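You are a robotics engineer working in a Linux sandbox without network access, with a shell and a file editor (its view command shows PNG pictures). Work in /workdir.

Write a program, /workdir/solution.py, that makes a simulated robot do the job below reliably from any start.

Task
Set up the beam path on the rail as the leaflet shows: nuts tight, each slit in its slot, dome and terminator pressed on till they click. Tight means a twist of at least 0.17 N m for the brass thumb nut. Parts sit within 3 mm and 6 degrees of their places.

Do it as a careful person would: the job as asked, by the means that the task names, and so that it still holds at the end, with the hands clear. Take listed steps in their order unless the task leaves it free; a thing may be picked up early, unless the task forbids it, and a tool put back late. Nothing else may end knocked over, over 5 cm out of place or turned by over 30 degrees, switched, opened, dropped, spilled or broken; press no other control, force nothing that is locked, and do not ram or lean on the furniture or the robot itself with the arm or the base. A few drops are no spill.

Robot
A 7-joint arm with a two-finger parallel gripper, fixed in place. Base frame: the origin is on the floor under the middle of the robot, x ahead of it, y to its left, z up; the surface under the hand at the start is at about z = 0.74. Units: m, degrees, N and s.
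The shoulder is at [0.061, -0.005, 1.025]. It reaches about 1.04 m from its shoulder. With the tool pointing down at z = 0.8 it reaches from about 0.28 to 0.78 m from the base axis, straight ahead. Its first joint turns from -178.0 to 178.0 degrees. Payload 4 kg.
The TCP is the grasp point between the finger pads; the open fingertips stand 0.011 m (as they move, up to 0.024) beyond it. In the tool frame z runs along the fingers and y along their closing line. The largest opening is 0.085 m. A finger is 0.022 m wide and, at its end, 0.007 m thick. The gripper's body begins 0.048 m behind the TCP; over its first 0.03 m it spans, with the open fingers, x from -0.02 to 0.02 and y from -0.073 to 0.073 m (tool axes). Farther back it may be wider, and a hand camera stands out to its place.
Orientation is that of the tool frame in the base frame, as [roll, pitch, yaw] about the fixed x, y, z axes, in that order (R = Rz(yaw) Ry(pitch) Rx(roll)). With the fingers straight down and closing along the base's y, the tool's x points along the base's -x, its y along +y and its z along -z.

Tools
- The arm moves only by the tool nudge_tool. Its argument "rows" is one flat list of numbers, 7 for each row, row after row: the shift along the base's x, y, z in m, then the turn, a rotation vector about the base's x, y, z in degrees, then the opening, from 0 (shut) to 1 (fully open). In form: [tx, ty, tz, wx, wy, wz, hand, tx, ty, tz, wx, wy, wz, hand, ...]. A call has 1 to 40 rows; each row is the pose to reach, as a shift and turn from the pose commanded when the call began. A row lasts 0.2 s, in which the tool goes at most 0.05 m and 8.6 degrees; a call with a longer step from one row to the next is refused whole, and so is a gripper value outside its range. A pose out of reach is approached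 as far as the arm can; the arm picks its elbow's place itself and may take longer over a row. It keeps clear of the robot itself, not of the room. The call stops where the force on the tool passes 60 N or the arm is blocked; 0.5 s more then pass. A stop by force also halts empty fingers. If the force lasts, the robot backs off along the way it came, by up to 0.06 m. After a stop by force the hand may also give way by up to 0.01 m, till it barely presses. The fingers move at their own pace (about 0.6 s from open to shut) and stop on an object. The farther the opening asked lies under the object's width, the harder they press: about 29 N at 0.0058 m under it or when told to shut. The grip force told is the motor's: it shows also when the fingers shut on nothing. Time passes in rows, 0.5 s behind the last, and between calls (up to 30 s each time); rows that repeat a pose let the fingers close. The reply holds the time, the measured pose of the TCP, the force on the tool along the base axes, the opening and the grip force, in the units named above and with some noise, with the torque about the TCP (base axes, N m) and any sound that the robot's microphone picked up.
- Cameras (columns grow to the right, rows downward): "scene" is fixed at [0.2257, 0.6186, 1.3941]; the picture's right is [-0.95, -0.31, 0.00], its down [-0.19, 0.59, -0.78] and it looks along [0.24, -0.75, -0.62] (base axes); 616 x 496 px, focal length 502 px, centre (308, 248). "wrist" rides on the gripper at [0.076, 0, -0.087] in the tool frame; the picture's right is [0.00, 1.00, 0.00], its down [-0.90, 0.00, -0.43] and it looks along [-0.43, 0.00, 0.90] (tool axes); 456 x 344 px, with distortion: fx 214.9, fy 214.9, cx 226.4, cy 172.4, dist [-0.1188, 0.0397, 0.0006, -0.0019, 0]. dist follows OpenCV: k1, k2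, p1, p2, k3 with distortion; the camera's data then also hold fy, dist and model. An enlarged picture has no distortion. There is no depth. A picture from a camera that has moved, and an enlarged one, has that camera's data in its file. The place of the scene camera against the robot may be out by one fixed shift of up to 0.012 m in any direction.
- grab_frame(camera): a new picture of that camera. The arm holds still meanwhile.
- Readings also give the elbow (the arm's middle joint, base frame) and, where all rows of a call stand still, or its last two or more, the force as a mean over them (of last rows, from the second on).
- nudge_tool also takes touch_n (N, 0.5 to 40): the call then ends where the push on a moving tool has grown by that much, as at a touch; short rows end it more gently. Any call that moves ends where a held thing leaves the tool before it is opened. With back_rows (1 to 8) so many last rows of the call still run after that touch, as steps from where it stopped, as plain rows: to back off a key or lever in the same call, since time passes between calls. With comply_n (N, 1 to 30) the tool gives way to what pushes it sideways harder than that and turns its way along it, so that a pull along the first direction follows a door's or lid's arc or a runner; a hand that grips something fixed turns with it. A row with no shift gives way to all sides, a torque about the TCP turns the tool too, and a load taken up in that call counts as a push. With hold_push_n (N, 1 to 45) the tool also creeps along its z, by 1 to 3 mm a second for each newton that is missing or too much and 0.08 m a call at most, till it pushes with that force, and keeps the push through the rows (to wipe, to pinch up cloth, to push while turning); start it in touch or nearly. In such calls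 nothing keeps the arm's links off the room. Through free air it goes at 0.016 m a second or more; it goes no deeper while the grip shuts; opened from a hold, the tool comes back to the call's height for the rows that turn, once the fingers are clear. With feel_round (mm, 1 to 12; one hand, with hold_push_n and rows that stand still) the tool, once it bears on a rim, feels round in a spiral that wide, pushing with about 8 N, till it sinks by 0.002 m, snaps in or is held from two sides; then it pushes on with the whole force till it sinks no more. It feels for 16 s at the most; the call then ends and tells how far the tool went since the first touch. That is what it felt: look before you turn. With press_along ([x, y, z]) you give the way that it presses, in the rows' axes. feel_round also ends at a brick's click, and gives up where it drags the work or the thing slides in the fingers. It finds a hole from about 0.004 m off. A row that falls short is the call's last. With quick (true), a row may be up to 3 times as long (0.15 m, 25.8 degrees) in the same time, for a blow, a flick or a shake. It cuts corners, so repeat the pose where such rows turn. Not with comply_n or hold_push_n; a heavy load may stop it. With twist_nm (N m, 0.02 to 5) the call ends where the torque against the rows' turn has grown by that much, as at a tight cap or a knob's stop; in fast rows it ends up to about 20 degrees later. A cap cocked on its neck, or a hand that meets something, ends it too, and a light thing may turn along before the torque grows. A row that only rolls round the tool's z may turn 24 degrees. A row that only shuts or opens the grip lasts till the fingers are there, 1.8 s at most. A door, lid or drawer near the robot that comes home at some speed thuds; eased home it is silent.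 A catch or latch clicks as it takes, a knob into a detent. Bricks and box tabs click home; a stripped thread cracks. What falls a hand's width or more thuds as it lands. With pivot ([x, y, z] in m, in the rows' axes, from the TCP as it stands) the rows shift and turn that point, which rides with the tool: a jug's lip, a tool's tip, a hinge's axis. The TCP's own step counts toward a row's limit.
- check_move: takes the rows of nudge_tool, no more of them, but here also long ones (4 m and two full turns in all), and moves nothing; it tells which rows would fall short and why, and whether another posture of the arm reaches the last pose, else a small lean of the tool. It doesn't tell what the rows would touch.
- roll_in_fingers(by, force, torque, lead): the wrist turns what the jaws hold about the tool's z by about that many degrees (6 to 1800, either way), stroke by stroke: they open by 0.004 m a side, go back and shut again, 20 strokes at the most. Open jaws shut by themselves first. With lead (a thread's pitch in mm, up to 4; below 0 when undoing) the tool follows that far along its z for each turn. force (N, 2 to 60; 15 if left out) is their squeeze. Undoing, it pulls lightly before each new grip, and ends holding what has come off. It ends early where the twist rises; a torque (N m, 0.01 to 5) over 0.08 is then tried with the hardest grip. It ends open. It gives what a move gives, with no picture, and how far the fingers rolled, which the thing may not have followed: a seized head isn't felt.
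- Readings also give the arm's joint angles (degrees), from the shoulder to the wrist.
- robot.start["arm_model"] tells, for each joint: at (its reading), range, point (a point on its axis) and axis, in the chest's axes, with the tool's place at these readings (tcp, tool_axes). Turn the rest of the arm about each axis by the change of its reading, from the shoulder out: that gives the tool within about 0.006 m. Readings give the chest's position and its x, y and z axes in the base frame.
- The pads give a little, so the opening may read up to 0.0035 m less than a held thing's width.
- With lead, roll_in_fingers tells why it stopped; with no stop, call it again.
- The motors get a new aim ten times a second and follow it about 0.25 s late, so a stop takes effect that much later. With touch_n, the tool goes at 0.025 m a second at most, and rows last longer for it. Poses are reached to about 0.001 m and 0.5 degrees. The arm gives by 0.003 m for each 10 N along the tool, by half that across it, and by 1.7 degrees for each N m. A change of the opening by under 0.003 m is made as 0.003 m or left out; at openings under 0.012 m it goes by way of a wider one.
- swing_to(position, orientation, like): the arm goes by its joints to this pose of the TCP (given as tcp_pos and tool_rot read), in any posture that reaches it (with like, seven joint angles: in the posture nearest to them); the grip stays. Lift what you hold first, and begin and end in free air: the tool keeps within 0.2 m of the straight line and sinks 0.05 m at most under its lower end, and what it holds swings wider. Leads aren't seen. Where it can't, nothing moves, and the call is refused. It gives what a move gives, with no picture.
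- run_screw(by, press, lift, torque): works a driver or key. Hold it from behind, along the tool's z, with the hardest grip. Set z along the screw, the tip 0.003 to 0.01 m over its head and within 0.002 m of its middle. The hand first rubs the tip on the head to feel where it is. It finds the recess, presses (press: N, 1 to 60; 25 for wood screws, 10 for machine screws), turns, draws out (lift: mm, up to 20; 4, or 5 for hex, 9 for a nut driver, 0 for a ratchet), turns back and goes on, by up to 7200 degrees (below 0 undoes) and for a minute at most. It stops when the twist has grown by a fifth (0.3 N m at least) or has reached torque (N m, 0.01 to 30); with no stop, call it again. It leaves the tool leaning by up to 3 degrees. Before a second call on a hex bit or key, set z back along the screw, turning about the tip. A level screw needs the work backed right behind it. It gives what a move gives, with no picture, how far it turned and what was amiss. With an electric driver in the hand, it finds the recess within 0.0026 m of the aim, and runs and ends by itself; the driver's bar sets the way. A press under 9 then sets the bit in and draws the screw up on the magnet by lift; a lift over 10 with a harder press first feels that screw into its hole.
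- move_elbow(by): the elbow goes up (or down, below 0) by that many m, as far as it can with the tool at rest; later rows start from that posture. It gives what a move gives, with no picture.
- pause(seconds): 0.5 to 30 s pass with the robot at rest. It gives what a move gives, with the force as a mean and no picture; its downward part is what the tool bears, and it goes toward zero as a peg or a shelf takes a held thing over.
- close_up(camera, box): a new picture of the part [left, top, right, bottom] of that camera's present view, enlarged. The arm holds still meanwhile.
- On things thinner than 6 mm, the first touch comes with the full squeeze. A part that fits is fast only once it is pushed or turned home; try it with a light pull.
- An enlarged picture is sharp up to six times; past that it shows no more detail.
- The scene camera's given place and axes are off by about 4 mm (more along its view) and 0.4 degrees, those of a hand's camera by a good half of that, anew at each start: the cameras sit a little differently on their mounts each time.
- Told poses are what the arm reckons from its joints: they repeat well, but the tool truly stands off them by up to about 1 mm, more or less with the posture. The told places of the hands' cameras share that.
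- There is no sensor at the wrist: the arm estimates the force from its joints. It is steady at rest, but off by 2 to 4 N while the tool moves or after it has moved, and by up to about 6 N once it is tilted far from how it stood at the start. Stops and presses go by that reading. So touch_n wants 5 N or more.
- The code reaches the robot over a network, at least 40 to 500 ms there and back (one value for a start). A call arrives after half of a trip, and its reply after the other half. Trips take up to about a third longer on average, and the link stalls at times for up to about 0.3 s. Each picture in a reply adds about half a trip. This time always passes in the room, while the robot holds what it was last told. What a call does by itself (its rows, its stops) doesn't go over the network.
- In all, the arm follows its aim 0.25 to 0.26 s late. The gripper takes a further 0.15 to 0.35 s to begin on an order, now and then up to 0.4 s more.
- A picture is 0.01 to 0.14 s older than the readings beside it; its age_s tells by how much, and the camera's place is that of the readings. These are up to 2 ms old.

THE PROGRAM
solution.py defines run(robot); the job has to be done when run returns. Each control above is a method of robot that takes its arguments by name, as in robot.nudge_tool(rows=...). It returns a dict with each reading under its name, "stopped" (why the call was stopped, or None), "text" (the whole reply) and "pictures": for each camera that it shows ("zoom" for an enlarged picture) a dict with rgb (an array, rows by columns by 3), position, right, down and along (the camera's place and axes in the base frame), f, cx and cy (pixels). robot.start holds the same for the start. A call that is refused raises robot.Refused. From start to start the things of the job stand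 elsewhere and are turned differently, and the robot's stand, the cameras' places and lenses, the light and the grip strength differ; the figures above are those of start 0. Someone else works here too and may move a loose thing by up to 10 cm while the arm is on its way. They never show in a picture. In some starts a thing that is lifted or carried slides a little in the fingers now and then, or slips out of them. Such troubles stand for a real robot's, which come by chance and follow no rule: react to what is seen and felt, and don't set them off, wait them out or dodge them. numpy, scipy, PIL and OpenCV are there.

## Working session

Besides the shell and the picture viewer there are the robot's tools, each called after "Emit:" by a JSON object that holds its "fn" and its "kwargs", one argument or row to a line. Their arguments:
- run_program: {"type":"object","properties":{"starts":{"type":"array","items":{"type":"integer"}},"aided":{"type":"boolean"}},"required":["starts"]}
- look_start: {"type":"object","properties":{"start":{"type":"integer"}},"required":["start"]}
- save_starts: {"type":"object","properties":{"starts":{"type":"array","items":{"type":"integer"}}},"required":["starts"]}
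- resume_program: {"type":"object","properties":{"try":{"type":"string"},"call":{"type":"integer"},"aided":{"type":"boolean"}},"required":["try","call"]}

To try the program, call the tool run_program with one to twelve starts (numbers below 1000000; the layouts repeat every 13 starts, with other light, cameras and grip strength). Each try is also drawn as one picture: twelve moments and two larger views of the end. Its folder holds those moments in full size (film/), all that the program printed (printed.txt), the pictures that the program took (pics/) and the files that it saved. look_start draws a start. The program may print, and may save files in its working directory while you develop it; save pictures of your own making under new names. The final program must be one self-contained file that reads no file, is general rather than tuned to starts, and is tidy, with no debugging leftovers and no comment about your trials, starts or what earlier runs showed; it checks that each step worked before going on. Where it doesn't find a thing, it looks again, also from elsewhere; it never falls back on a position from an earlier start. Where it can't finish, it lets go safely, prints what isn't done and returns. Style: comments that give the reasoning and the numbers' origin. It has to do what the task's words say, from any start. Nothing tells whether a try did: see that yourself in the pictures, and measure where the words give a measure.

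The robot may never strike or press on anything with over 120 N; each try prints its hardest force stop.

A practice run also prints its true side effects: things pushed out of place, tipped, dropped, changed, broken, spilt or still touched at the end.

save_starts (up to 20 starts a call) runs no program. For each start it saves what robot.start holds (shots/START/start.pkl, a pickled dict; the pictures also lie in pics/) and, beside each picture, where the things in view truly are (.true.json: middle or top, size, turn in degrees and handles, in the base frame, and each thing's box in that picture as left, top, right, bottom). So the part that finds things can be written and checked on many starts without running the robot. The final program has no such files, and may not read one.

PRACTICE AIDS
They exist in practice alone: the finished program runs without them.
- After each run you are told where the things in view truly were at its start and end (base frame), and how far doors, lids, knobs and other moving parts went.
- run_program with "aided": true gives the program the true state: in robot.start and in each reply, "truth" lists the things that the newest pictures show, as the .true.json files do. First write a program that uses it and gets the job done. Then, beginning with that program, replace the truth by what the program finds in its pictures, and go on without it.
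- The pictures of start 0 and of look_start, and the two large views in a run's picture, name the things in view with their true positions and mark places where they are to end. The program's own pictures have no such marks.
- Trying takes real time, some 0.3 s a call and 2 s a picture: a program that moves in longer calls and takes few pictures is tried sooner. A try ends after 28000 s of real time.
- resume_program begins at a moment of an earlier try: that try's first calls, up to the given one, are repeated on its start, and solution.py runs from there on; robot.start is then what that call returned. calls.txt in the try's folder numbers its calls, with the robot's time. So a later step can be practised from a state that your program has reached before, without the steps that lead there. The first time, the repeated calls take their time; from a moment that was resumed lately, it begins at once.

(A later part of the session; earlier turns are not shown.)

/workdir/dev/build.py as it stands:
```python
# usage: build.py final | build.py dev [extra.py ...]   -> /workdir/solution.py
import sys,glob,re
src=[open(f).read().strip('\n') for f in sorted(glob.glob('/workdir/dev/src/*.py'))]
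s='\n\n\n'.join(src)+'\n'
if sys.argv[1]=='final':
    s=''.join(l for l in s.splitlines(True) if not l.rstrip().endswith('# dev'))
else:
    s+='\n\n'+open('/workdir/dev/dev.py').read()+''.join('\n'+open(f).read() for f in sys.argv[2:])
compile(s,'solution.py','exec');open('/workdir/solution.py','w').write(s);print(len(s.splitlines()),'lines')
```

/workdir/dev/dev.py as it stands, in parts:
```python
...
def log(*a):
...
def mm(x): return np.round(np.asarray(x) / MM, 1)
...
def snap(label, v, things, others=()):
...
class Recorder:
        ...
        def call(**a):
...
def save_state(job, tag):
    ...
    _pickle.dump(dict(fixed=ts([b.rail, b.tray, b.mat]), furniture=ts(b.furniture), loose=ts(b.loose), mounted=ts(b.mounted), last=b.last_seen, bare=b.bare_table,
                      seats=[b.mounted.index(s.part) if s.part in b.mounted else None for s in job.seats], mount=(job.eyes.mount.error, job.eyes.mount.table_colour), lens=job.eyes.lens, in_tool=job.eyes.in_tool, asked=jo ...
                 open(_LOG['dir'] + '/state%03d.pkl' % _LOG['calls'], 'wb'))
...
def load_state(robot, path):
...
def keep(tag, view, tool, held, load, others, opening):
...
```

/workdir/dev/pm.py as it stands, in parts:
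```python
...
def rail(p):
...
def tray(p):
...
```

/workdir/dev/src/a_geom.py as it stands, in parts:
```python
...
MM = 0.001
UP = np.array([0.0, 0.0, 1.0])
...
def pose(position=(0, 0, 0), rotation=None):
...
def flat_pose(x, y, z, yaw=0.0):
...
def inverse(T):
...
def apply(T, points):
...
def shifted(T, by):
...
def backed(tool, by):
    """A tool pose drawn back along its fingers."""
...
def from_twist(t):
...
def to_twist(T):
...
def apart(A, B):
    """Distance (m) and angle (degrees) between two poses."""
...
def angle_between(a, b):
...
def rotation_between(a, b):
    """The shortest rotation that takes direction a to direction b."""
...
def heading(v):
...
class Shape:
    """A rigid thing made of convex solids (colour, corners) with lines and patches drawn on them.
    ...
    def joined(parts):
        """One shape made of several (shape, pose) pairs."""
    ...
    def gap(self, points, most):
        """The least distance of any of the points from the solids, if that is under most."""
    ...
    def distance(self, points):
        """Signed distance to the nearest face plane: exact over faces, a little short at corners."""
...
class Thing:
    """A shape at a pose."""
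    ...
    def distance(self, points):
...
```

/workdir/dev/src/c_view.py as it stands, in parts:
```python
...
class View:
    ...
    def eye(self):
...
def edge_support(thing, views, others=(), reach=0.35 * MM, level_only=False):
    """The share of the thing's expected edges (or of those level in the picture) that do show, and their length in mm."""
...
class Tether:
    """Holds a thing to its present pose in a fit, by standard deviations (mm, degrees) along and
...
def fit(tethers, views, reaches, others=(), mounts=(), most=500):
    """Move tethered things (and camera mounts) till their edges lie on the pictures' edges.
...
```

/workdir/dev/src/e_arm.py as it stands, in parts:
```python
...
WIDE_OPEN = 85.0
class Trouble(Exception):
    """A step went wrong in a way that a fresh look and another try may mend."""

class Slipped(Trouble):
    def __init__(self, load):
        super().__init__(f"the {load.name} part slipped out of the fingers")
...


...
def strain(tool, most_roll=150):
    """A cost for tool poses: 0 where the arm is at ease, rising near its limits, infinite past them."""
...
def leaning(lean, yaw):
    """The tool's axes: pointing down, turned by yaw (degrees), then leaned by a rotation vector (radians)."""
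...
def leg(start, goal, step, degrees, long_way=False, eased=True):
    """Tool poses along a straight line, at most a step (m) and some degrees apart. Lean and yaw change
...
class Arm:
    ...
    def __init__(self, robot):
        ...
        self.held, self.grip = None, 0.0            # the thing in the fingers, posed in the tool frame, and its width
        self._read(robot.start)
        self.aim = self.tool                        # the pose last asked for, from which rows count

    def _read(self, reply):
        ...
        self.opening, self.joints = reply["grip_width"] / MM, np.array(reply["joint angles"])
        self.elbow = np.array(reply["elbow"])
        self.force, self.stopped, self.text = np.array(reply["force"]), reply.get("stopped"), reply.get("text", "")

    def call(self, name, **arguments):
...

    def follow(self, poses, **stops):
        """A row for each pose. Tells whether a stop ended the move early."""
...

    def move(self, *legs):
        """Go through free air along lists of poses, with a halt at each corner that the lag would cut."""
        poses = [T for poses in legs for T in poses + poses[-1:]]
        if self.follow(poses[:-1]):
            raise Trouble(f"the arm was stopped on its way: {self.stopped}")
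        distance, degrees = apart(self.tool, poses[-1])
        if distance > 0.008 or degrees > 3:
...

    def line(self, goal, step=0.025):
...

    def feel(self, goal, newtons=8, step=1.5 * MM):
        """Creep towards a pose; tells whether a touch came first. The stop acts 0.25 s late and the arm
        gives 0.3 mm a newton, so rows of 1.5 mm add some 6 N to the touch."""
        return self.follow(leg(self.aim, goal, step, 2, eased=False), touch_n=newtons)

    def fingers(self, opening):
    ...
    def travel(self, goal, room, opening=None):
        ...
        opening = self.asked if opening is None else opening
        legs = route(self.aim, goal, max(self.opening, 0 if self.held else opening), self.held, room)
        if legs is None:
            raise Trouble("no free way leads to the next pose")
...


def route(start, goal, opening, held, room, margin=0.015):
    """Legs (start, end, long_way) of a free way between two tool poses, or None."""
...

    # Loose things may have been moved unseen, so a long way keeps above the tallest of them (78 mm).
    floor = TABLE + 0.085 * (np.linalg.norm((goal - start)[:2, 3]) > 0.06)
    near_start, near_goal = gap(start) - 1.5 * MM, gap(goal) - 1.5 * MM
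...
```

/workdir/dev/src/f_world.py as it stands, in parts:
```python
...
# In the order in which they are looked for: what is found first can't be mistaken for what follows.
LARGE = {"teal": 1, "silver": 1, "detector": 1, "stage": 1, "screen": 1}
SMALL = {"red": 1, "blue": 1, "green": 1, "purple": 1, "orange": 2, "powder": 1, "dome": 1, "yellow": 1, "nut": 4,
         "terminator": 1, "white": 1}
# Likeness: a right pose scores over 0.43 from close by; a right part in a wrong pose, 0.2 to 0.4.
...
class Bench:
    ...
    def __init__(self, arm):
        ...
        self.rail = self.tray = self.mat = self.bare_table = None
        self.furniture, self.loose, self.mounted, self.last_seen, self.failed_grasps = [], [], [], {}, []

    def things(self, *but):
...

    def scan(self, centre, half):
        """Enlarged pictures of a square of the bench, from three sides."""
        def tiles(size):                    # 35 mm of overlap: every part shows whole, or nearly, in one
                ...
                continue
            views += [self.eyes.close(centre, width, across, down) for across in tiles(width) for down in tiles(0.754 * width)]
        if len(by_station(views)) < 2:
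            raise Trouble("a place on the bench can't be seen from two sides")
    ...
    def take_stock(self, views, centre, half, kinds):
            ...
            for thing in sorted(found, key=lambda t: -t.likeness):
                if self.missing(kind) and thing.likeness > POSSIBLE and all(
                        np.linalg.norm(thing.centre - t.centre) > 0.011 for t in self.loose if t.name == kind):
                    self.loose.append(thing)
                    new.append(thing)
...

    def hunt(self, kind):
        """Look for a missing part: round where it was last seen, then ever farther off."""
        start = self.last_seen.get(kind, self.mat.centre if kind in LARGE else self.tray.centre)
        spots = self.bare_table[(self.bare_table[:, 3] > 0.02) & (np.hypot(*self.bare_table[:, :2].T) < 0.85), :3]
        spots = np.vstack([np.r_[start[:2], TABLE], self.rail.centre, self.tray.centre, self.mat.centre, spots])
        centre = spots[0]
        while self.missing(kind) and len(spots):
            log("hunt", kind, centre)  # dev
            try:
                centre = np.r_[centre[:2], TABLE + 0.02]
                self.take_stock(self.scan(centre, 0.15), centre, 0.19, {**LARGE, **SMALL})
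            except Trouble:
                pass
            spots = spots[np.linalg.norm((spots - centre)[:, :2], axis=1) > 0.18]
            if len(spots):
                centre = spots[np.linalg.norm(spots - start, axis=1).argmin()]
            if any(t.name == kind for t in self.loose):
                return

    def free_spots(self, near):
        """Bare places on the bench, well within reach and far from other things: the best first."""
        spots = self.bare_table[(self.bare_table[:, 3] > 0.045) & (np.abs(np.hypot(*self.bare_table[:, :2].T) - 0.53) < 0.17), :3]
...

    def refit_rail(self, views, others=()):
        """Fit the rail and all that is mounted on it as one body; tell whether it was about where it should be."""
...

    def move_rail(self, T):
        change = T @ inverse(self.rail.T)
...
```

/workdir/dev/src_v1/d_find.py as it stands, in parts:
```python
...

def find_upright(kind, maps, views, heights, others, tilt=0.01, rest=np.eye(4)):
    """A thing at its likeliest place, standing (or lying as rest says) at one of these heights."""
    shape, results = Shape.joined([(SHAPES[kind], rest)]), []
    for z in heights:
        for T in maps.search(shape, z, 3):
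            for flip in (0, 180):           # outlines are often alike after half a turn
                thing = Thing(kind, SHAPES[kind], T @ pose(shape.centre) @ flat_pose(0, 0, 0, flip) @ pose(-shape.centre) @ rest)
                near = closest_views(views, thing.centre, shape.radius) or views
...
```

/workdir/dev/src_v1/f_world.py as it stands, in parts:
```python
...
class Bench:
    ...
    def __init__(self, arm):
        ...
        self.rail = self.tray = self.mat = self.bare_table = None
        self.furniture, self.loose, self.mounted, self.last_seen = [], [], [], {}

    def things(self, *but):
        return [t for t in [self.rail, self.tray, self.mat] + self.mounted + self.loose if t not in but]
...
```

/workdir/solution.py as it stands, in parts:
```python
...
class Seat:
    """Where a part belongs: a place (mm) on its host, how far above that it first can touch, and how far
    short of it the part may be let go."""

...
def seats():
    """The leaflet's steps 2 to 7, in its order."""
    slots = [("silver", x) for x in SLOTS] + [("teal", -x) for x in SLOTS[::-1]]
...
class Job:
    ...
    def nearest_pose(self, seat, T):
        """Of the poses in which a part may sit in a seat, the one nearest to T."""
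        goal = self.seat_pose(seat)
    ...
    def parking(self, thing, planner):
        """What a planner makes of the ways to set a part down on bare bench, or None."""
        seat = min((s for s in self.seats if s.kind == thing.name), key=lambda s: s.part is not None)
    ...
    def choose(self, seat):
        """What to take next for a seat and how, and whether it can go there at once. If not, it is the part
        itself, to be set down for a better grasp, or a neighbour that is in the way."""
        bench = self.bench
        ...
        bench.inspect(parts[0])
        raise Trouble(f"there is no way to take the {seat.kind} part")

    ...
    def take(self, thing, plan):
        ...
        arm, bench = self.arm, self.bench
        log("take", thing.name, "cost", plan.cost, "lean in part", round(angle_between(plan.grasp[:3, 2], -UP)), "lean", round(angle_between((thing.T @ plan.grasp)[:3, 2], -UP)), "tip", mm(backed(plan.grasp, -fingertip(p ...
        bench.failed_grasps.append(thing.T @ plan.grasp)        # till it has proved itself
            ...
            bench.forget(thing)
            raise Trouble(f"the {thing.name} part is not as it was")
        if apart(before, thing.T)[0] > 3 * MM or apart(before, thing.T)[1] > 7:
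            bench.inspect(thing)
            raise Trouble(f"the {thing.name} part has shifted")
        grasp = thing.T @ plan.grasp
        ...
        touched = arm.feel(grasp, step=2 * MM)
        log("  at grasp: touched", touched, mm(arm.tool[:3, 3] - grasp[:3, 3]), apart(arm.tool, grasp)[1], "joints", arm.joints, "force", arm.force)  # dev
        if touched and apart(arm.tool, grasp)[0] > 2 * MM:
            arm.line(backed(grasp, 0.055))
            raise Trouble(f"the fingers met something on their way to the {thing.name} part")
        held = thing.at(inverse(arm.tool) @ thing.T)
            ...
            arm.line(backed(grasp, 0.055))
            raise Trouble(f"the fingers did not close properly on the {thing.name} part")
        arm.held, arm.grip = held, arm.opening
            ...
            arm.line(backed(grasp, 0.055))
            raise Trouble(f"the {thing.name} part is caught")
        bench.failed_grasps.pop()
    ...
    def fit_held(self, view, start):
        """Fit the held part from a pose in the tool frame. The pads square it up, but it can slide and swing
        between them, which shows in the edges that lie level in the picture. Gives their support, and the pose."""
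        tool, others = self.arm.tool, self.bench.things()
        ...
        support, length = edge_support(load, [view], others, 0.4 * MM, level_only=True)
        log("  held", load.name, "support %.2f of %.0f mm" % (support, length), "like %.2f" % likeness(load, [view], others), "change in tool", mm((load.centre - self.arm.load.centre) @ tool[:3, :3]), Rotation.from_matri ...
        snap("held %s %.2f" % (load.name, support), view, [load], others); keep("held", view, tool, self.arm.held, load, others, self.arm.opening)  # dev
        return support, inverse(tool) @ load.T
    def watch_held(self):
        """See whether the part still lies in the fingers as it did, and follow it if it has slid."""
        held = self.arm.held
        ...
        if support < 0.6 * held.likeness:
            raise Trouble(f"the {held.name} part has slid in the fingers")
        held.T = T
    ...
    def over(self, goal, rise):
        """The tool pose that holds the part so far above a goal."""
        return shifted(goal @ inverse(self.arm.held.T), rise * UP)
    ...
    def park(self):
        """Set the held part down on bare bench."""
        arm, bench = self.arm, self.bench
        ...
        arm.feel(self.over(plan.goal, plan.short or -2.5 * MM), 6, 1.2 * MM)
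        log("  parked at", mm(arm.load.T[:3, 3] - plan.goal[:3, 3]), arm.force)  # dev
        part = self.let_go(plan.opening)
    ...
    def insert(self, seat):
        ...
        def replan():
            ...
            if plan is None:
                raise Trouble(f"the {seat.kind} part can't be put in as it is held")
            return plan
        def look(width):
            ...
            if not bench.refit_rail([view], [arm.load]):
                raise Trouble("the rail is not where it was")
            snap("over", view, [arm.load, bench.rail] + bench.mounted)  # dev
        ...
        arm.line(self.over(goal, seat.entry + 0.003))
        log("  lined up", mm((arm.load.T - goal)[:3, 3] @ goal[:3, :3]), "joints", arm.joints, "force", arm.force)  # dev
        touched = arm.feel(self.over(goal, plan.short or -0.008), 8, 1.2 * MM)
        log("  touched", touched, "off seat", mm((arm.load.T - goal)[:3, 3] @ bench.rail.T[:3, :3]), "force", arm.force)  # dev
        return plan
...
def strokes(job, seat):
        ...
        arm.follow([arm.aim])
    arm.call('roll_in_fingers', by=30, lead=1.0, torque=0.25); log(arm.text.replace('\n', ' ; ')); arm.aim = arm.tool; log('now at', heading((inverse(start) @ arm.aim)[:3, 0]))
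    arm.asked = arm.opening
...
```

```bash
cd /workdir; python3 - <<'EOF'
def sub(path, old, new, count=1):
    s=open(path).read(); assert old in s, (path, old[:60]); open(path,'w').write(s.replace(old,new,count))
A,C,D,E,F,G=['dev/src/'+n+'.py' for n in 'a_geom c_view d_find e_arm f_world g_plan'.split()]
# ---- arm
sub(E,'''class Slipped(Trouble):
''','''class Stuck(Exception):
    """The job can't be carried on."""


class Slipped(Trouble):
''')
sub(E,'''        self._read(robot.start)
''','''        self.heard = ""                             # the sounds since this was last cleared
        self.headroom = 0.085                       # things may have been moved unseen, and the tallest is 78 mm
        self._read(robot.start)
''')
sub(E,'''        self.elbow = np.array(reply["elbow"])
        self.force, self.stopped, self.text = np.array(reply["force"]), reply.get("stopped"), reply.get("text", "")
''','''        self.elbow, self.force, self.stopped = np.array(reply["elbow"]), np.array(reply["force"]), reply.get("stopped")
        self.heard += str(reply.get("heard", ""))
        self.text = reply.get("text", "")  # dev
''')
s=open(E).read(); i,j=s.index('    def follow(self'),s.index('    def move(self')
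s=s[:i]+'''    def follow(self, poses, openings=None, **options):
        """A row for each pose. Tells whether a stop ended the move early."""
        steps = list(zip(poses, openings or itertools.repeat(self.asked)))
        while steps:
            rows, start = [], self.aim
            while steps and len(rows) < 40 and not (rows and np.linalg.norm(rows[-1][3:6]) > 155):
                end, self.asked = steps.pop(0)
                rows.append(np.r_[(end - start)[:3, 3], Rotation.from_matrix(end[:3, :3] @ start[:3, :3].T).as_rotvec(degrees=True),
                                  self.asked / WIDE_OPEN])
            self.call("nudge_tool", rows=np.round(rows, 5).ravel().tolist(), **options)
            if self.stopped or "hold_push_n" in options:
                self.aim = self.tool
                return bool(self.stopped)
            # Each move misses its aim anew by some 0.35 mm, so only a large or a lasting miss is worth heeding,
            # and only while no load bends the arm.
            share = 0 if np.abs(self.force).max() > 7 else 0.2 if apart(end, self.tool)[0] < 2 * MM else 1
            self.aim = end @ from_twist(share * to_twist(inverse(end) @ self.tool))
        return False

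'''+s[j:]
open(E,'w').write(s)
sub(E,'''        if self.follow(poses[:-1]):
            raise Trouble''','''        if self.follow(poses[:-1]):
            self.headroom = min(self.headroom + 0.04, 0.2)
            raise Trouble''')
sub(E,'''    def feel(self, goal, newtons=8, step=1.5 * MM):
        """Creep towards a pose; tells whether a touch came first. The stop acts 0.25 s late and the arm
        gives 0.3 mm a newton, so rows of 1.5 mm add some 6 N to the touch."""
        return self.follow(leg(self.aim, goal, step, 2, eased=False), touch_n=newtons)
''','''    def withdraw(self, way):
        """Leave a contact. Under load the arm stands off its aim, so this move makes no claim to arrive."""
        self.follow(leg(self.aim, shifted(self.aim, way), 0.015, 6))

    def feel(self, goal, newtons=8, step=1.5 * MM):
        """Creep towards a pose; tells whether a touch came first. The stop acts 0.25 s late and the arm
        gives 0.3 to 0.6 mm a newton, so rows of 1.5 mm add up to 6 N to the touch."""
        return self.follow(leg(self.aim, goal, step, 2, eased=False), touch_n=newtons)

    def feel_round(self):
        """From a touch on a rim, spiral till the held part finds its hole."""
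        self.follow([self.aim] * 3, hold_push_n=10, feel_round=4, press_along=[0, 0, -1])
''')
sub(E,"self.held, room)\n        if legs is None","self.held, room, self.headroom)\n        if legs is None")
sub(E,"def route(start, goal, opening, held, room, margin=0.015):","def route(start, goal, opening, held, room, headroom, margin=0.015):")
sub(E,'''    # Loose things may have been moved unseen, so a long way keeps above the tallest of them (78 mm).
    floor = TABLE + 0.085 * (np''','''    floor = TABLE + headroom * (np''')
# ---- finding: a shape may be given
sub(D,'''def find_upright(kind, maps, views, heights, others, tilt=0.01, rest=np.eye(4)):
    """A thing at its likeliest place, standing (or lying as rest says) at one of these heights."""
    shape, results = Shape.joined([(SHAPES[kind], rest)]), []
''','''def find_upright(kind, maps, views, heights, others, tilt=0.01, rest=np.eye(4), model=None):
    """A thing at its likeliest place, standing (or lying as rest says) at one of these heights."""
    model = model or SHAPES[kind]
    shape, results = Shape.joined([(model, rest)]), []
''')
sub(D,"thing = Thing(kind, SHAPES[kind], T @ pose(shape.centre)","thing = Thing(kind, model, T @ pose(shape.centre)")
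# ---- bench
sub(F,"        self.furniture, self.loose, self.mounted, self.last_seen, self.failed_grasps = [], [], [], {}, []\n",
"""        self.furniture, self.loose, self.mounted, self.last_seen = [], [], [], {}
        self.failed_grasps, self.phantoms = [], []      # tool poses; parts that were seen but not felt
""")
sub(F,'''    def scan(self, centre, half):
        """Enlarged pictures of a square of the bench, from three sides."""''','''    def scan(self, centre, half, points=()):
        """Enlarged pictures of a square of the bench, or only of some points in it, from three sides."""''')
sub(F,'''            views += [self.eyes.close(centre, width, across, down) for across in tiles(width) for down in tiles(0.754 * width)]
''','''            views += ([self.eyes.close(point, 0.2) for point in points]
                      or [self.eyes.close(centre, width, across, down) for across in tiles(width) for down in tiles(0.754 * width)])
''')
sub(F,'''                if self.missing(kind) and thing.likeness > POSSIBLE and all(
                        np.linalg.norm(thing.centre - t.centre) > 0.011 for t in self.loose if t.name == kind):
''','''                rivals = self.loose + (self.phantoms if thing.likeness < SURE else [])
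                if self.missing(kind) and thing.likeness > POSSIBLE and all(
                        np.linalg.norm(thing.centre - t.centre) > 0.011 for t in rivals if t.name == kind):
''')
s=open(F).read(); i,j=s.index('    def hunt(self'),s.index('    def free_spots')
s=s[:i]+'''    def hunt(self, kind):
        """Look for a missing part: round where it was last seen, then ever farther off, then there once more."""
        start = self.last_seen.get(kind, self.mat.centre if kind in LARGE else self.tray.centre)
        spots = self.bare_table[(self.bare_table[:, 3] > 0.02) & (np.hypot(*self.bare_table[:, :2].T) < 0.85), :3]
        spots, places = np.vstack([start, self.rail.centre, self.tray.centre, self.mat.centre, spots]), []
        while len(spots):
            places.append((spots[np.linalg.norm(spots - start, axis=1).argmin()], 0.15))
            spots = spots[np.linalg.norm((spots - places[-1][0])[:, :2], axis=1) > 0.18]
        places.insert(3, (start, 0.07))
        for centre, half in places + places[:1]:
            log("hunt", kind, centre)  # dev
            centre = np.r_[centre[:2], TABLE + 0.03]
            try:
                self.take_stock(self.scan(centre, half), centre, half + 0.04, {**LARGE, **SMALL})
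            except Trouble:
                continue
            if any(t.name == kind for t in self.loose):
                return
        raise Stuck(f"the {kind} part is nowhere to be seen")

'''+s[j:]
i=s.index('    def refit_rail')
s=s[:i]+'''    def assembly(self):
        """The rail and all that is mounted on it, as one thing."""
        return Thing("rail", Shape.joined([(t.shape, inverse(self.rail.T) @ t.T) for t in [self.rail] + self.mounted]), self.rail.T)

    def refit_rail(self, views, others=()):
        """Fit the assembly, and tell whether it was about where it should be."""
        whole, others = self.assembly(), self.things(self.rail, *self.mounted) + list(others)
        fit([Tether(whole, (1.5, 1.5, 0.3), (0.15, 0.15, 0.5))], views, (2.5, 1.5, 0.9, 0.6, 0.45), others, most=900)
        support, _ = edge_support(whole, views, others, 0.5 * MM)
        log("rail support", support, "moved", mm(whole.centre - apply(self.rail.T, whole.shape.centre)), apart(whole.T, self.rail.T)[1])  # dev
        if support > 0.33:                  # a right fit has 0.5 to 0.95
            self.move_rail(whole.T)
        return support > 0.33

    def find_rail(self):
        """Find the rail again after it was shifted."""
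        centre, whole = self.rail.centre, self.assembly()
        views = self.scan(centre, 0.24)
        maps = Maps(views, centre[:2] - 0.2, centre[:2] + 0.2, 4 * MM)
        found = find_upright("rail", maps, views, [self.rail.T[2, 3]], self.loose, model=whole.shape)
        log("find rail", found.likeness, mm(found.centre - whole.centre))  # dev
        if found.likeness > POSSIBLE:
            self.move_rail(found.T)
        self.refit_rail(views)

'''+s[s.index('    def move_rail'):]
open(F,'w').write(s)
EOF
cat > dev/src/h_job.py <<'EOF'

# ------------------------------------------------------------------ the job

CLICKING = ("dome", "terminator")
# A nut touches 5.8 mm over its seat and the thread's pitch is 1 mm. Its torque is set half again over the
# 0.17 N m that are asked for, since the arm only estimates it.
NUT_WIDTH, NUT_PITCH, NUT_DEGREES, NUT_TORQUE = 24.8, 1.0, 2100, 0.25


class Seat:
    """Where a part belongs: a place (mm) on its host, how far above that it first can touch, and how far
    short of it the part may be let go."""

    def __init__(self, kind, host, place, entry, shorts=(0,)):
        self.kind, self.host, self.T = kind, host, pose(np.multiply(place, MM))
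        self.entry, self.shorts = entry * MM, shorts
        self.part, self.fast = None, False      # fast: screwed tight, or clicked home

    def __str__(self):
        return f"the {self.kind} part on the {self.host}"


def seats():
    """The leaflet's steps 2 to 7, in its order."""
    slots = [("silver", x) for x in SLOTS] + [("teal", -x) for x in SLOTS[::-1]]
    colours = "orange", "red", "yellow", "blue", "green", "white", "purple", "orange"
    return ([Seat(kind, "rail", (x, 0, 0), 16.6) for kind, x in STATIONS.items()]
            + [Seat("nut", kind, (0, STUD_Y, FOOT), 8.6) for kind in STATIONS]
            + [Seat(colour, host, (x, 0, 20.4), 27.6, (0, 3, 6, 10, 14)) for colour, (host, x) in zip(colours, slots)]
            + [Seat("powder", "stage", (0, 0, 24.6), 4.4, (0, 1.5)), Seat("dome", "rail", (LAMP_X, 0, 70.5), 15.5),
               Seat("screen", "stage", (0, SOCKET_Y, 10), 17), Seat("terminator", "detector", (0, 0, 64.5), 5.5)])


class Job:
    def __init__(self, robot):
        self.arm = Arm(robot)
        self.bench, self.seats = Bench(self.arm), seats()
        self.eyes, self.rail_lost = self.bench.eyes, False

    # -- seats

    def host(self, seat):
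        """The mounted carrier that a seat lies in, if any. The studs belong to the rail."""
        return next((t for t in self.bench.mounted if t.name == seat.host and seat.kind != "nut"), None)

    def seat_pose(self, seat):
        host = self.host(seat)
        return (host.T if host else self.bench.rail.T @ pose((STATIONS.get(seat.host, 0) * MM, 0, 0))) @ seat.T

    def nearest_pose(self, seat, T):
        """Of the poses in which a part may sit in a seat, the one nearest to T."""
        goal = self.seat_pose(seat)
        if SHAPES[seat.kind].round:
            return pose(goal[:3, 3], rotation_between(T[:3, 2], goal[:3, 2]) @ T[:3, :3])
        return min(goal @ symmetries(seat.kind), key=lambda other: apart(other, T)[1])

    def sits(self, seat, part, raised=0.0):
        """Whether a part is in its seat, or up to so far above it, within what the task allows."""
        goal = self.nearest_pose(seat, part.T)
        x, y, z = apply(part.T, part.shape.centre) - apply(goal, part.shape.centre)
        log("    sits?", seat.kind, mm([x, y, z]), apart(goal, part.T)[1]) if math.hypot(x, y) < 0.01 else None  # dev
        return part.name == seat.kind and math.hypot(x, y) < 2.6 * MM and abs(z) < 2.6 * MM + raised and apart(goal, part.T)[1] < 6

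    def resting_in(self, seat):
        """The loose part that lies in a seat, or on it waiting to be fastened."""
        raised = seat.entry if seat.kind == "nut" else 2 * MM if seat.kind in CLICKING else 0
        return next((t for t in self.bench.loose if t.name == seat.kind and self.sits(seat, t, raised)), None)

    # -- choosing

    def parking(self, thing, planner):
        """What a planner makes of the ways to set a part down on bare bench, or None."""
        seat = min((s for s in self.seats if s.kind == thing.name), key=lambda s: s.part is not None)
        for spot in itertools.islice(self.bench.free_spots(thing.centre), 2):
            for goals, costs in parking_poses(thing, spot, self.seat_pose(seat)):
                plan = planner(goals, shorts=(0, 1.5), goal_costs=costs)
                if plan:
                    return plan
        return None

    def choose(self, seat):
        """What to take next for a seat and how, and whether it can go there at once. If not, it is the part
        itself, to be set down for a better grasp, or a neighbour that is in the way."""
        bench = self.bench
        for thing in bench.loose:
            level_roll(thing)
        parts = [t for t in bench.loose if t.name == seat.kind]
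        free = [t for t in parts if not lying_on(t, bench.loose)]
        goals = self.seat_pose(seat) @ symmetries(seat.kind)
        plans = [(t, plan_taking(t, goals, Surroundings(bench, t), seat.shorts, straight=seat.kind == "nut")) for t in free]
        plans = [(thing, plan, True) for thing, plan in plans if plan]
        if plans:
            return min(plans, key=lambda choice: choice[1].cost + 3 * (choice[0].likeness < SURE))
        gaps = {t: min(t.distance(apply(part.T, part.shape.probes)).min() for part in parts) for t in bench.loose if t not in parts}
        neighbours = sorted((t for t in gaps if gaps[t] < 0.025), key=lambda t: (bool(lying_on(t, bench.loose)), gaps[t]))
        for least in (1.0, -1.5, -4.0):     # in a heap, the fingers may have to nudge a neighbour aside
            for thing in free + neighbours + [t for t in parts if t not in free]:
                plan = self.parking(thing, functools.partial(plan_taking, thing, around=Surroundings(bench, thing, least)))
                if plan:
                    return thing, plan, False
        bench.inspect(parts[0])
        raise Trouble(f"there is no way to take the {seat.kind} part")

    # -- taking

    def grasp(self, thing, plan):
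        """Look at a part once more from just above, and close the fingers on it."""
        arm, bench, before = self.arm, self.bench, thing.T
        log("take", thing.name, "cost", plan.cost, "lean in part", round(angle_between(plan.grasp[:3, 2], -UP)), "lean", round(angle_between((thing.T @ plan.grasp)[:3, 2], -UP)), "tip", mm(backed(plan.grasp, -fingertip(plan.width) * MM)[:3, 3]), plan.width, plan.opening)  # dev
        bench.failed_grasps.append(thing.T @ plan.grasp)        # till it has proved itself
        arm.travel(backed(thing.T @ plan.grasp, 0.055), bench.room(), plan.opening)
        if not bench.confirm(thing, [self.eyes.close(thing.centre, 3.2 * thing.shape.radius + 0.02)]):
            bench.forget(thing)
            raise Trouble(f"the {thing.name} part is not as it was")
        if np.linalg.norm(thing.centre - thing.at(before).centre) > 3 * MM or apart(before, thing.T)[1] > 7:
            bench.inspect(thing)
            raise Trouble(f"the {thing.name} part has shifted")
        grasp = thing.T @ plan.grasp
        bench.forget(thing)
        arm.line(backed(grasp, 0.045))
        touched = arm.feel(grasp, step=2 * MM)
        log("  at grasp: touched", touched, mm(arm.tool[:3, 3] - grasp[:3, 3]), apart(arm.tool, grasp)[1], "joints", arm.joints, "force", arm.force)  # dev
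        if touched and apart(arm.tool, grasp)[0] > 2 * MM:
            self.back_out(plan.opening, f"the fingers met something on their way to the {thing.name} part")
        held = thing.at(inverse(arm.tool) @ thing.T)
        arm.fingers(0)
        log("  width", arm.opening, "of", plan.width, "force", arm.force)  # dev
        if not plan.width - 2.5 < arm.opening < plan.width + 1.5:
            bench.phantoms.append(thing)
            self.back_out(max(plan.opening, arm.opening + 6), f"the fingers did not close properly on the {thing.name} part")
        arm.held, arm.grip = held, arm.opening
        held.likeness, held.T = self.fit_held(self.held_picture(), held.T)
        bench.failed_grasps.pop()

    def back_out(self, opening, why):
        self.arm.held = None
        self.arm.fingers(opening)
        self.arm.withdraw(-0.055 * self.arm.aim[:3, 2])
        raise Trouble(why)

    def take(self, thing, plan):
        self.grasp(thing, plan)
        grasp = self.arm.aim
        if self.arm.feel(shifted(grasp, 0.022 * UP), 15, 3 * MM):       # the heaviest part weighs under 5 N
            self.bench.failed_grasps.append(grasp)
            self.bench.phantoms.append(thing)
            self.arm.feel(grasp)
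            self.back_out(plan.opening, f"the {thing.name} part is caught")

    def held_picture(self):
        return self.eyes.close(self.arm.load.centre, 2.2 * self.arm.held.shape.radius + 0.012)

    def fit_held(self, view, start):
        """Fit the held part from a pose in the tool frame. The pads square it up, but it can slide and swing
        between them, which shows in the edges that lie level in the picture. Gives their support, and the pose."""
        tool, others = self.arm.tool, self.bench.things()
        load = self.arm.held.at(tool @ start)
        fit([Tether(load, (1.2, 1, 1.2), (1, 2, 1.5), backed(tool, -0.016))], [view], (2.0, 1.3, 0.8, 0.5, 0.4), others, most=300)
        support, length = edge_support(load, [view], others, 0.4 * MM, level_only=True)
        log("  held", load.name, "support %.2f of %.0f mm" % (support, length), "like %.2f" % likeness(load, [view], others), "change in tool", mm((load.centre - self.arm.load.centre) @ tool[:3, :3]), Rotation.from_matrix(tool[:3, :3].T @ load.T[:3, :3] @ self.arm.held.T[:3, :3].T).as_rotvec(degrees=True).round(1))  # dev
        snap("held %s %.2f" % (load.name, support), view, [load], others); keep("held", view, tool, self.arm.held, load, others, self.arm.opening)  # dev
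        return support, inverse(tool) @ load.T

    def watch_held(self):
        """See whether the part still lies in the fingers as it did, and follow it if it has slid."""
        held = self.arm.held
        support, T = self.fit_held(self.held_picture(), held.T)
        if support < 0.55 * held.likeness:
            raise Trouble(f"the {held.name} part has slid in the fingers")
        held.T = T

    # -- putting

    def over(self, goal, rise):
        """The tool pose that holds the part so far above a goal."""
        return shifted(goal @ inverse(self.arm.held.T), rise * UP)

    def release(self):
        """From here on the held part counts as lying where it is."""
        part, self.arm.held = self.arm.load, None
        part.likeness = SURE
        self.bench.loose.append(part)
        return part

    def let_go(self, opening):
        part = self.release()
        self.arm.fingers(opening)
        self.arm.withdraw(0.05 * UP)
        return part

    def park(self):
        """Set the held part down on bare bench."""
        arm, bench = self.arm, self.bench
        plan = self.parking(arm.load, functools.partial(plan_putting, arm.held, arm.grip, around=Surroundings(bench, arm.load)))
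        if plan is None:                    # as it is held it rests in no known way, so it may topple
            lowest = min(apply(body.T, body.shape.corners)[:, 2].min() for body in (arm.load, arm.hand))
            plan = Putting(shifted(arm.load.T, next(bench.free_spots(arm.load.centre)) - np.r_[arm.load.centre[:2], lowest]), arm.grip + 10, 0)
        arm.travel(self.over(plan.goal, 0.025), bench.room())
        arm.feel(self.over(plan.goal, plan.short or -2.5 * MM), 6, 1.2 * MM)
        log("  parked at", mm(arm.load.T[:3, 3] - plan.goal[:3, 3]), arm.force)  # dev
        part = self.let_go(plan.opening)
        part.T = plan.goal
        if not bench.confirm(part, [self.eyes.close(part.centre, 3.2 * part.shape.radius + 0.02)]):
            bench.inspect(part)

    def look_at_seat(self, seat, width):
        """Measure the held part and its seat afresh; gives the pose that the part is to take."""
        arm, bench, host = self.arm, self.bench, self.host(seat)
        self.watch_held()
        view = self.eyes.close((arm.load.T + shifted(self.seat_pose(seat), seat.entry * UP))[:3, 3] / 2, width)
        if not bench.refit_rail([view], [arm.load]):
            self.rail_lost = True
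            raise Trouble("the rail is not where it was")
        if host:                            # a carrier has a millimetre of play on its stud and pin
            fit([Tether(host, (0.4, 0.4, 0.1), (0.1, 0.1, 0.4))], [view], (0.9, 0.6, 0.45), bench.things() + [arm.load])
        snap("over", view, [arm.load, bench.rail] + bench.mounted)  # dev
        return self.nearest_pose(seat, arm.load.T)

    def insert(self, seat):
        """Bring the held part over its seat, line it up by pictures, and lower it till it is in.
        Gives the opening to leave it with."""
        arm, bench = self.arm, self.bench

        def planned():
            plan = plan_putting(arm.held, arm.grip, self.seat_pose(seat) @ symmetries(seat.kind), Surroundings(bench, arm.load), seat.shorts)
            if plan is None:
                raise Trouble(f"the {seat.kind} part can't be put in as it is held")
            return plan

        def lowered():
            """A touch well over the seat is a touch on its rim. A nut only goes on the stud's tip."""
            touched = arm.feel(self.over(goal, plan.short or -0.007), 8, 1.2 * MM)
            log("  touched", touched, "off seat", mm((arm.load.T - goal)[:3, 3] @ bench.rail.T[:3, :3]), "force", arm.force, arm.heard)  # dev
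            return not touched or (arm.load.T - goal)[2, 3] < (0.0105 if seat.kind == "nut" else plan.short + 0.004)

        plan = planned()
        # The first look is from above the tube's lamp, the highest thing on the rail, in case the rail was moved.
        arm.travel(self.over(plan.goal, max(bench.rail.T[2, 3] + 0.1 - plan.goal[2, 3], seat.entry + 0.02)), bench.room())
        goal = self.look_at_seat(seat, 0.22)
        for _ in range(2):
            arm.line(self.over(goal, seat.entry + 0.008))
            goal = self.look_at_seat(seat, 2.4 * arm.held.shape.radius + 0.06)
            arm.line(self.over(goal, seat.entry + 0.003))
            log("  lined up", mm((arm.load.T - goal)[:3, 3] @ bench.rail.T[:3, :3]), "joints", arm.joints, "force", arm.force)  # dev
            if lowered():
                return plan.opening
            arm.feel_round()
            log("  felt round", arm.text.split("]]")[-1].replace("\n", " ; "))  # dev
            if lowered():
                return plan.opening
            arm.withdraw((self.over(goal, seat.entry + 0.008) - arm.tool)[2, 3] * UP)
        raise Trouble(f"the {seat.kind} part does not go in")

    # -- fastening

    def screw_down(self, seat):
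        """Run the held nut down its stud in strokes, tighten it and leave it. Tells whether it got tight."""
        arm, start = self.arm, self.arm.aim
        seated, room = self.over(self.nearest_pose(seat, arm.load.T), 0), self.bench.room()
        height, opening = max((start - seated)[2, 3], 0), NUT_WIDTH + 7

        def reach(way):
            """How far the hand may roll: next to the detector its knuckles leave some 55 degrees in all."""
            for angle in range(5, 80, 5):
                tool = seated @ flat_pose(0, 0, 0, way * angle)
                if min(room.gap(hand_at(tool, w), MM) for w in (NUT_WIDTH, opening)) < MM or np.isinf(strain(tool, 160)):
                    return way * (angle - 5)
            return way * 75

        def rolled(first, last, sunk):
            angles = np.linspace(first, last, math.ceil(abs(last - first) / 23.5) + 1)[1:]
            return [shifted(start, -sunk * UP) @ flat_pose(0, 0, 0, angle) for angle in angles]

        def sunk_after(degrees):
            return min(degrees / 360 * NUT_PITCH * MM, height)

        low, high = reach(-1), reach(1)
        log("  sector", low, high, "height", mm(height))  # dev
        if high - low < 20:
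            raise Trouble("there is no room to turn the nut")
        nut = self.release()
        arm.follow(rolled(0, high, 0))
        turned = high
        # Quick strokes of its own take the nut most of the way; should it seat early, the pads merely slip.
        while turned < min(NUT_DEGREES, height / (NUT_PITCH * MM) * 360) - (high - low) / 2:
            poses, openings = [], []
            while len(poses) < 24 and turned < min(NUT_DEGREES, height / (NUT_PITCH * MM) * 360) - (high - low) / 2:
                sunk = sunk_after(turned)
                back, forth = rolled(high, low, sunk), rolled(low, high, sunk)
                poses += forth[-1:] * 2 + back + back[-1:] + forth
                openings += [0] + [opening] * (1 + len(back)) + [0] * (1 + len(forth))
                turned += high - low
            arm.follow(poses, openings)
            log("  turned", turned, "width", arm.opening, "force", arm.force, arm.stopped)  # dev
            if arm.stopped or abs(arm.opening - NUT_WIDTH) > 2:
                arm.fingers(opening)
                arm.withdraw(0.05 * UP)
                self.bench.forget(nut)
                raise Trouble("the nut did not take the thread")
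        arm.fingers(opening)
        at, tight = high, False
        while not tight and turned < NUT_DEGREES + 900:
            arm.follow(rolled(at, low, sunk_after(turned)) or [arm.aim])
            reply = arm.call("roll_in_fingers", by=high - low, lead=NUT_PITCH, torque=NUT_TORQUE)
            log("  roll", turned, arm.text.split("]]")[-1].replace("\n", " ; "), heading((inverse(start) @ arm.tool)[:3, 0]))  # dev
            arm.aim, arm.asked, tight = arm.tool, arm.opening, "torque" in (arm.stopped or "")
            at, turned = heading((inverse(start) @ arm.tool)[:3, 0]), turned + max(reply.get("fingers rolled", 0), 20)
        arm.withdraw(0.05 * UP)
        return nut, tight

    def press_held(self, seat):
        """Press the held part on till it clicks, with no more than the pads can pass on (some 28 N)."""
        for newtons in (16, 24):
            if "snap" not in self.arm.heard:
                self.arm.feel(shifted(self.arm.aim, -0.02 * UP), newtons, 1 * MM)
                log("  pressed", newtons, self.arm.heard, mm((self.arm.load.T - self.seat_pose(seat))[:3, 3]))  # dev
        return "snap" in self.arm.heard

    def press_on_top(self, part):
        """Press a part home with the shut fingertips, as hard as the stiffest push fits need (45 N)."""
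        arm, room = self.arm, self.bench.room(part)
        top = part.centre + (part.shape.high - part.shape.centre)[2] * UP
        tools = np.array([pose(top + fingertip(0) * MM * UP, leaning((0, 0, 0), yaw)) for yaw in range(0, 360, 15)])
        best = cheapest(lambda tool: (0 if room.gap(hand_at(tool, 0), 0.005) >= 0.005 else np.inf, None), tools, strain(tools))
        if best is None:
            raise Trouble(f"the top of the {part.name} part is out of reach")
        arm.travel(backed(tools[best[1]], 0.03), self.bench.room(), 0)
        if not arm.feel(backed(tools[best[1]], -0.008), 6):
            arm.withdraw(0.05 * UP)
            self.bench.forget(part)
            raise Trouble(f"the {part.name} part was not felt")
        for newtons in (30, 45):
            if "snap" not in arm.heard:
                arm.follow([arm.aim] * 12, hold_push_n=newtons)
                log("  pressed on top", newtons, arm.force, arm.heard, arm.stopped)  # dev
        arm.withdraw(0.06 * UP)

    # -- the steps

    def check(self, seat, part):
        """Look whether a part that was let go sits in its seat; if one picture leaves a doubt, from all sides."""
        bench = self.bench
        part.T = self.nearest_pose(seat, part.T)
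        view = self.eyes.close(part.centre, 2.4 * part.shape.radius + 0.06)
        bench.refit_rail([view])
        part.T = goal = self.nearest_pose(seat, part.T)
        if not (bench.confirm(part, [view], (0.7, 0.7, 1.5)) and self.sits(seat, part, -0.6 * MM)):
            part.T = goal
            bench.inspect(part, anew=False)

    def adopt(self, seat):
        """Count the part that sits in a seat as mounted, if it is as fast as it has to be."""
        part = self.resting_in(seat)
        if part and self.sits(seat, part) and (seat.fast or seat.kind not in ("nut",) + CLICKING):
            self.bench.loose.remove(part)
            self.bench.mounted.append(part)
            seat.part = part

    def work_on(self, seat):
        """One go at a seat: it gets the part in, or fastens it, or moves something aside, or finds the part."""
        arm, bench = self.arm, self.bench
        if arm.held:
            self.park()
        if self.rail_lost:
            bench.find_rail()
            self.rail_lost = False
        parts = [t for t in bench.loose if t.name == seat.kind]
        if not parts or (bench.missing(seat.kind) and seat.kind in bench.last_seen and False):
            return bench.hunt(seat.kind)
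        part, arm.heard = self.resting_in(seat), ""
        if part is None:
            thing, plan, direct = self.choose(seat)
            self.take(thing, plan)
            if not direct:
                return self.park()
            opening, seat.fast = self.insert(seat), False
            if seat.kind in CLICKING:
                seat.fast = self.press_held(seat)
            if seat.kind != "nut":
                part = self.let_go(opening)
        elif seat.kind == "nut":
            plan = plan_taking(part, self.seat_pose(seat) @ symmetries("nut"), Surroundings(bench, part), (0,), straight=True)
            if plan is None:
                raise Trouble("the nut on its stud can't be reached")
            self.grasp(part, plan)
        else:
            self.press_on_top(part)
            seat.fast = True
        if seat.kind == "nut":
            part, seat.fast = self.screw_down(seat)
        self.check(seat, part)

    def fill(self, seat):
        for _ in range(14):
            self.adopt(seat)
            if seat.part:
                return
            save_state(self, seat.kind) if not self.arm.held else None  # dev
            try:
                self.work_on(seat)
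            except Trouble as trouble:
                print(f"Trying again: {trouble}.")
                log("TROUBLE", trouble)  # dev
                if isinstance(trouble, Slipped):
                    self.bench.forget(trouble.load)
        self.adopt(seat)
        if seat.part is None:
            raise Stuck(f"{seat} could not be mounted")

    def review(self):
        """Look the whole rail over. What later work has put out of its seat counts as loose again."""
        bench = self.bench
        views = bench.scan(bench.rail.centre, 0.2, [apply(bench.rail.T, (x, -0.015, 0.04)) for x in (-0.14, -0.03, 0.08, 0.17)])
        bench.refit_rail(views)
        for seat in self.seats[len(STATIONS):]:         # the carriers are held by their nuts
            part = seat.part
            if not (bench.confirm(part, closest_views(views, part.centre, part.shape.radius)) and self.sits(seat, part)):
                log("REVIEW doubts", seat)  # dev
                bench.mounted.remove(part)
                bench.loose.append(part)
                seat.part = None
                bench.inspect(part, anew=False)
                self.adopt(seat)

    def do(self):
        for tries_left in (2, 1, 0):
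            try:
                self.bench.survey()
                break
            except Trouble as trouble:
                if not tries_left:
                    raise Stuck(trouble) from None
        for _ in range(3):
            for seat in self.seats:
                self.fill(seat)
            self.review()
            if all(seat.part for seat in self.seats):
                return

    def stand_clear(self):
        """Put down whatever is held, and lift the open hand away."""
        arm = self.arm
        if arm.held:
            self.park()
        arm.withdraw(max(TABLE + 0.22 - arm.tool[2, 3], 0.01) * UP)
        arm.fingers(WIDE_OPEN)


def run(robot):
    job = Job(robot)
    for stage in (job.do, job.stand_clear):
        try:
            stage()
        except (Trouble, Stuck) as reason:
            print(f"Stopped: {reason}.")
    for seat in job.seats:
        if seat.part is None:
            print(f"Not done: {seat}.")
    if all(seat.part for seat in job.seats):
        print("The beam path is set up.")
EOF
python3 - <<'EOF'
s=open('/workdir/dev/dev.py').read()
s=s.replace("seats=[b.mounted.index","fast=[s.fast for s in job.seats], seats=[b.mounted.index").replace("    job.eyes.mount.error, job","    for s, k in zip(job.seats, d.get('fast', [])): s.fast = k\n    job.eyes.mount.error, job")
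open('/workdir/dev/dev.py','w').write(s)
EOF
cat > dev/full.py <<'EOF'
_run = run
def run(robot):
    try: _run(Recorder(robot))
    except Exception:
        import traceback; log('CRASH', traceback.format_exc()); raise
    log('END')
EOF
cat > dev/x1.py <<'EOF'
def run(robot):
    job=load_state(Recorder(robot),'/workdir/runs/010_start0/state160.pkl')
    bench, arm = job.bench, job.arm
    # a deliberately wrong seat, to try feel_round
    seat = job.seats[8]; true = seat.T; seat.T = shifted(true, [2.8 * MM, 0, 0])
    try: job.work_on(seat)
    except Trouble as e: log('TROUBLE', e)
    seat.T = true; job.fill(seat)
    # press on top
    job.press_held = lambda seat: False
    job.fill(job.seats[17])
    job.fill(job.seats[7])
    save_state(job,'end')
EOF
python3 dev/build.py dev dev/x1.py
```

```text
2262 lines
```

Emit:
{"fn": "resume_program", "kwargs": {
  "try": "010_start0",
  "call": 160
}}

```text
start 0: the program ran to its end; ended at 588 s after 83 calls; force stops 0; side effects: none; picture: runs/014_start0/film.png
truly, at the start (base frame, m): alignment rail middle [0.577, -0.126, 0.788], turned -94.0 degrees; silver slit holder middle [0.43, 0.26, 0.772], turned -90.0 degrees; sample stage middle [0.439, 0.157, 0.762], turned -90.0 degrees; teal slit holder middle [0.58, 0.26, 0.772], turned -90.0 degrees; strip detector middle [0.58, 0.156, 0.783], turned -90.0 degrees; brass scatter screen middle [0.523, 0.208, 0.774], turned -90.0 degrees; orange foil cassette middle [0.573, -0.379, 0.763], turned 19.0 degrees; red divergence slit middle [0.59, -0.487, 0.755], turned -125.0 degrees; yellow beam mask middle [0.502, -0.559, 0.771], turned -111.0 degrees; blue guard slit middle [0.651, -0.422, 0.763], turned -134.0 degrees; green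 receiving slit middle [0.549, -0.564, 0.771], turned -172.0 degrees; white beta filter middle [0.609, -0.435, 0.763], turned 134.0 degrees; purple attenuator middle [0.477, -0.49, 0.774], turned -90.0 degrees; orange foil cassette middle [0.477, -0.45, 0.774], turned -90.0 degrees; pink powder mount middle [0.441, -0.355, 0.751], turned -71.0 degrees; brass thumb nut middle [0.331, -0.424, 0.749], turned -72.0 degrees
truly, at the end (base frame, m): alignment rail middle [0.577, -0.126, 0.788], turned -94.0 degrees; silver slit holder middle [0.586, -0.024, 0.784], turned -93.0 degrees; sample stage middle [0.589, -0.121, 0.774], turned -94.0 degrees; teal slit holder middle [0.574, -0.217, 0.784], turned -94.0 degrees; strip detector middle [0.568, -0.309, 0.795], turned -94.0 degrees; brass scatter screen middle [0.523, 0.208, 0.774], turned -90.0 degrees; orange foil cassette middle [0.603, 0.008, 0.803], turned 87.0 degrees; red divergence slit middle [0.59, -0.487, 0.755], turned -125.0 degrees; yellow beam mask middle [0.502, -0.559, 0.771], turned -111.0 degrees; blue guard slit middle [0.651, -0.422, 0.763], turned -134.0 degrees; green receiving slit middle [0.549, -0.564, 0.771], turned -172.0 degrees; white beta filter middle [0.609, -0.435, 0.763], turned 134.0 degrees; purple attenuator middle [0.477, -0.49, 0.774], turned -90.0 degrees; orange foil cassette middle [0.477, -0.45, 0.774], turned -90.0 degrees; pink powder mount middle [0.441, -0.355, 0.751], turned -71.0 degrees; brass thumb nut middle [0.331, -0.424, 0.749], turned -72.0 degrees
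```

```bash
cd /workdir; grep -v "elbow\|candidates\|held\|rail support" runs/014_start0/log.txt | cut -c1-330
```

```text
[160 1s] take orange cost 1.09 lean in part 0 lean 1 tip [ 0.  0. 31.] 16 28
[163 6s] confirm orange was 0.719 now 0.714 moved [-0.3  1.   0.1] 0.518
[165 11s]   at grasp: touched False [ 0.4  0.3 -0.5] 0.267 joints [-27.8  58.8  20.7  59.7 -19.3  64.5 -23.9] force [-0.2  0.2  1.4]
[166 12s]   width 16 of 16 force [-0.2  0.2  1.8]
[175 26s]   lined up [-0.4  0.2 30.4] joints [ 3.4 41.6  4.7 80.  -3.2 59.3 -2. ] force [-0.3 -0.3  0.4]
[176 37s]   touched True off seat [-2.4 -0.2  0.6] force [-0.9  2.1  2.4] 
[179 40s] confirm orange was 0.43 now 0.718 moved [0.4 1.7 0.8] 1.21
[179 40s]     sits? orange [0.4 1.7 0.8] 1.21
[179 40s]     sits? orange [ 0.2 -1.1  0.8] 1.21
[179 40s]     sits? orange [ 0.2 -1.1  0.8] 1.21
[179 40s] STATE dome
[179 40s] take dome cost 1.66 lean in part 0 lean 0 tip [0.  0.  1.5] 24.8 36.8
[181 44s] confirm dome was 0.775 now 0.668 moved [ 0.7  0.2 -0.1] 0.229
[183 47s]   at grasp: touched False [ 0.   0.3 -0.1] 0.43 joints [-50.   54.6   5.6  71.5  -5.2  54.5  44.9] force [-0.1  1.8  1. ]
[184 49s]   width 24.6 of 24.8 force [-0.9  1.3  0.7]
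[193 67s]   lined up [-0.   0.6 18.5] joints [ 3.6 41.3 -4.8 79.1  3.4 59.3 17.1] force [0.2 0.6 0.6]
[194 73s]   touched True off seat [-0.6  0.2  1.5] force [0.1 0.1 2.5] 
[197 76s] confirm dome was 0.43 now 0.656 moved [0.4 0.1 0.5] 0.261
[197 76s]     sits? dome [0.4 0.1 0.5] 0.246
[197 76s]     sits? dome [0.4 0.1 0.5] 0.246
[197 76s]     sits? dome [0.4 0.1 0.5] 0.246
[197 76s] STATE dome
[197 76s]     sits? dome [0.4 0.1 0.5] 0.246
[200 90s]   pressed on top 30 [-9.5 -1.  30.2] snap None
[202 93s] confirm dome was 0.43 now 0.657 moved [0.2 0.1 0.1] 0.363
[202 93s]     sits? dome [0.2 0.1 0.1] 0.36
[202 93s]     sits? dome [0.2 0.1 0.1] 0.36
[202 93s]     sits? dome [0.2 0.1 0.1] 0.36
[202 93s] STATE nut
[202 94s] take nut cost 2.29 lean in part 0 lean 1 tip [0. 0. 4.] 24.8 36.8
[205 100s] confirm nut was 0.696 now 0.688 moved [-0.2  0.4 -0.1] 0.838
[207 103s]   at grasp: touched False [ 0.  -0.3 -0.5] 0.159 joints [-54.4  60.   19.1  60.4 -16.8  62.6 -77.5] force [0.4 0.6 2.4]
[208 104s]   width 25 of 24.8 force [0.2 0.7 2.6]
[217 119s]   lined up [-0.   0.3 11.2] joints [-39.1  48.2 -10.6  80.2  10.   52.9   7.3] force [-0.3  0.5  1.5]
[218 122s]   touched True off seat [-0.5  0.8  7.2] force [0.7 1.1 1.9] 
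[218 122s]   sector -40 15 height 7.2
[220 135s]   turned 180 width 25 force [-1.9  2.5  2.4] None
[221 147s]   turned 345 width 25 force [-0.9  1.8  1.4] None
[222 158s]   turned 510 width 25 force [-2.7  2.   1.4] None
[223 170s]   turned 675 width 24.6 force [-0.2  3.3  1.6] None
[224 182s]   turned 840 width 25 force [-1.7  2.5  0.6] None
[225 195s]   turned 1005 width 24.6 force [-3.3  2.4  1.2] None
[226 207s]   turned 1170 width 25 force [-1.8  2.9  1.1] None
[227 220s]   turned 1335 width 24.6 force [-2.2  2.4  1.7] None
[228 233s]   turned 1500 width 25 force [-1.2  1.5  0.4] None
[229 247s]   turned 1665 width 24.6 force [-2.8  0.6  0.9] None
[230 262s]   turned 1830 width 25 force [-2.5  1.9  3.4] None
[231 274s]   turned 1995 width 24.6 force [-2.5  1.9 -0.1] None
[232 283s]   turned 2105 width 24.6 force [-0.5 -0.1 -0.2] None
[235 307s]   roll 2105  ; fingers rolled: 55.0 ; strokes: 2 -5.6
[237 319s]   roll 2.16e+03  ; fingers rolled: 55.0 ; strokes: 1 14.7
[239 340s]   roll 2.22e+03  ; fingers rolled: 55.0 ; strokes: 2 14.4
[241 359s]   roll 2.27e+03  ; fingers rolled: 20.0 ; strokes: 2 ; stopped: the twist at the wrist rose to the torque asked for -16.8
[243 361s] confirm nut was 0.43 now 0.633 moved [0.3 0.8 0.3] 0.769
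[243 361s]     sits? nut [0.3 0.8 0.3] 0.592
[243 361s]     sits? nut [0.3 0.8 0.3] 0.592
[243 361s]     sits? nut [0.3 0.8 0.3] 0.592
[243 361s] STATE end
```

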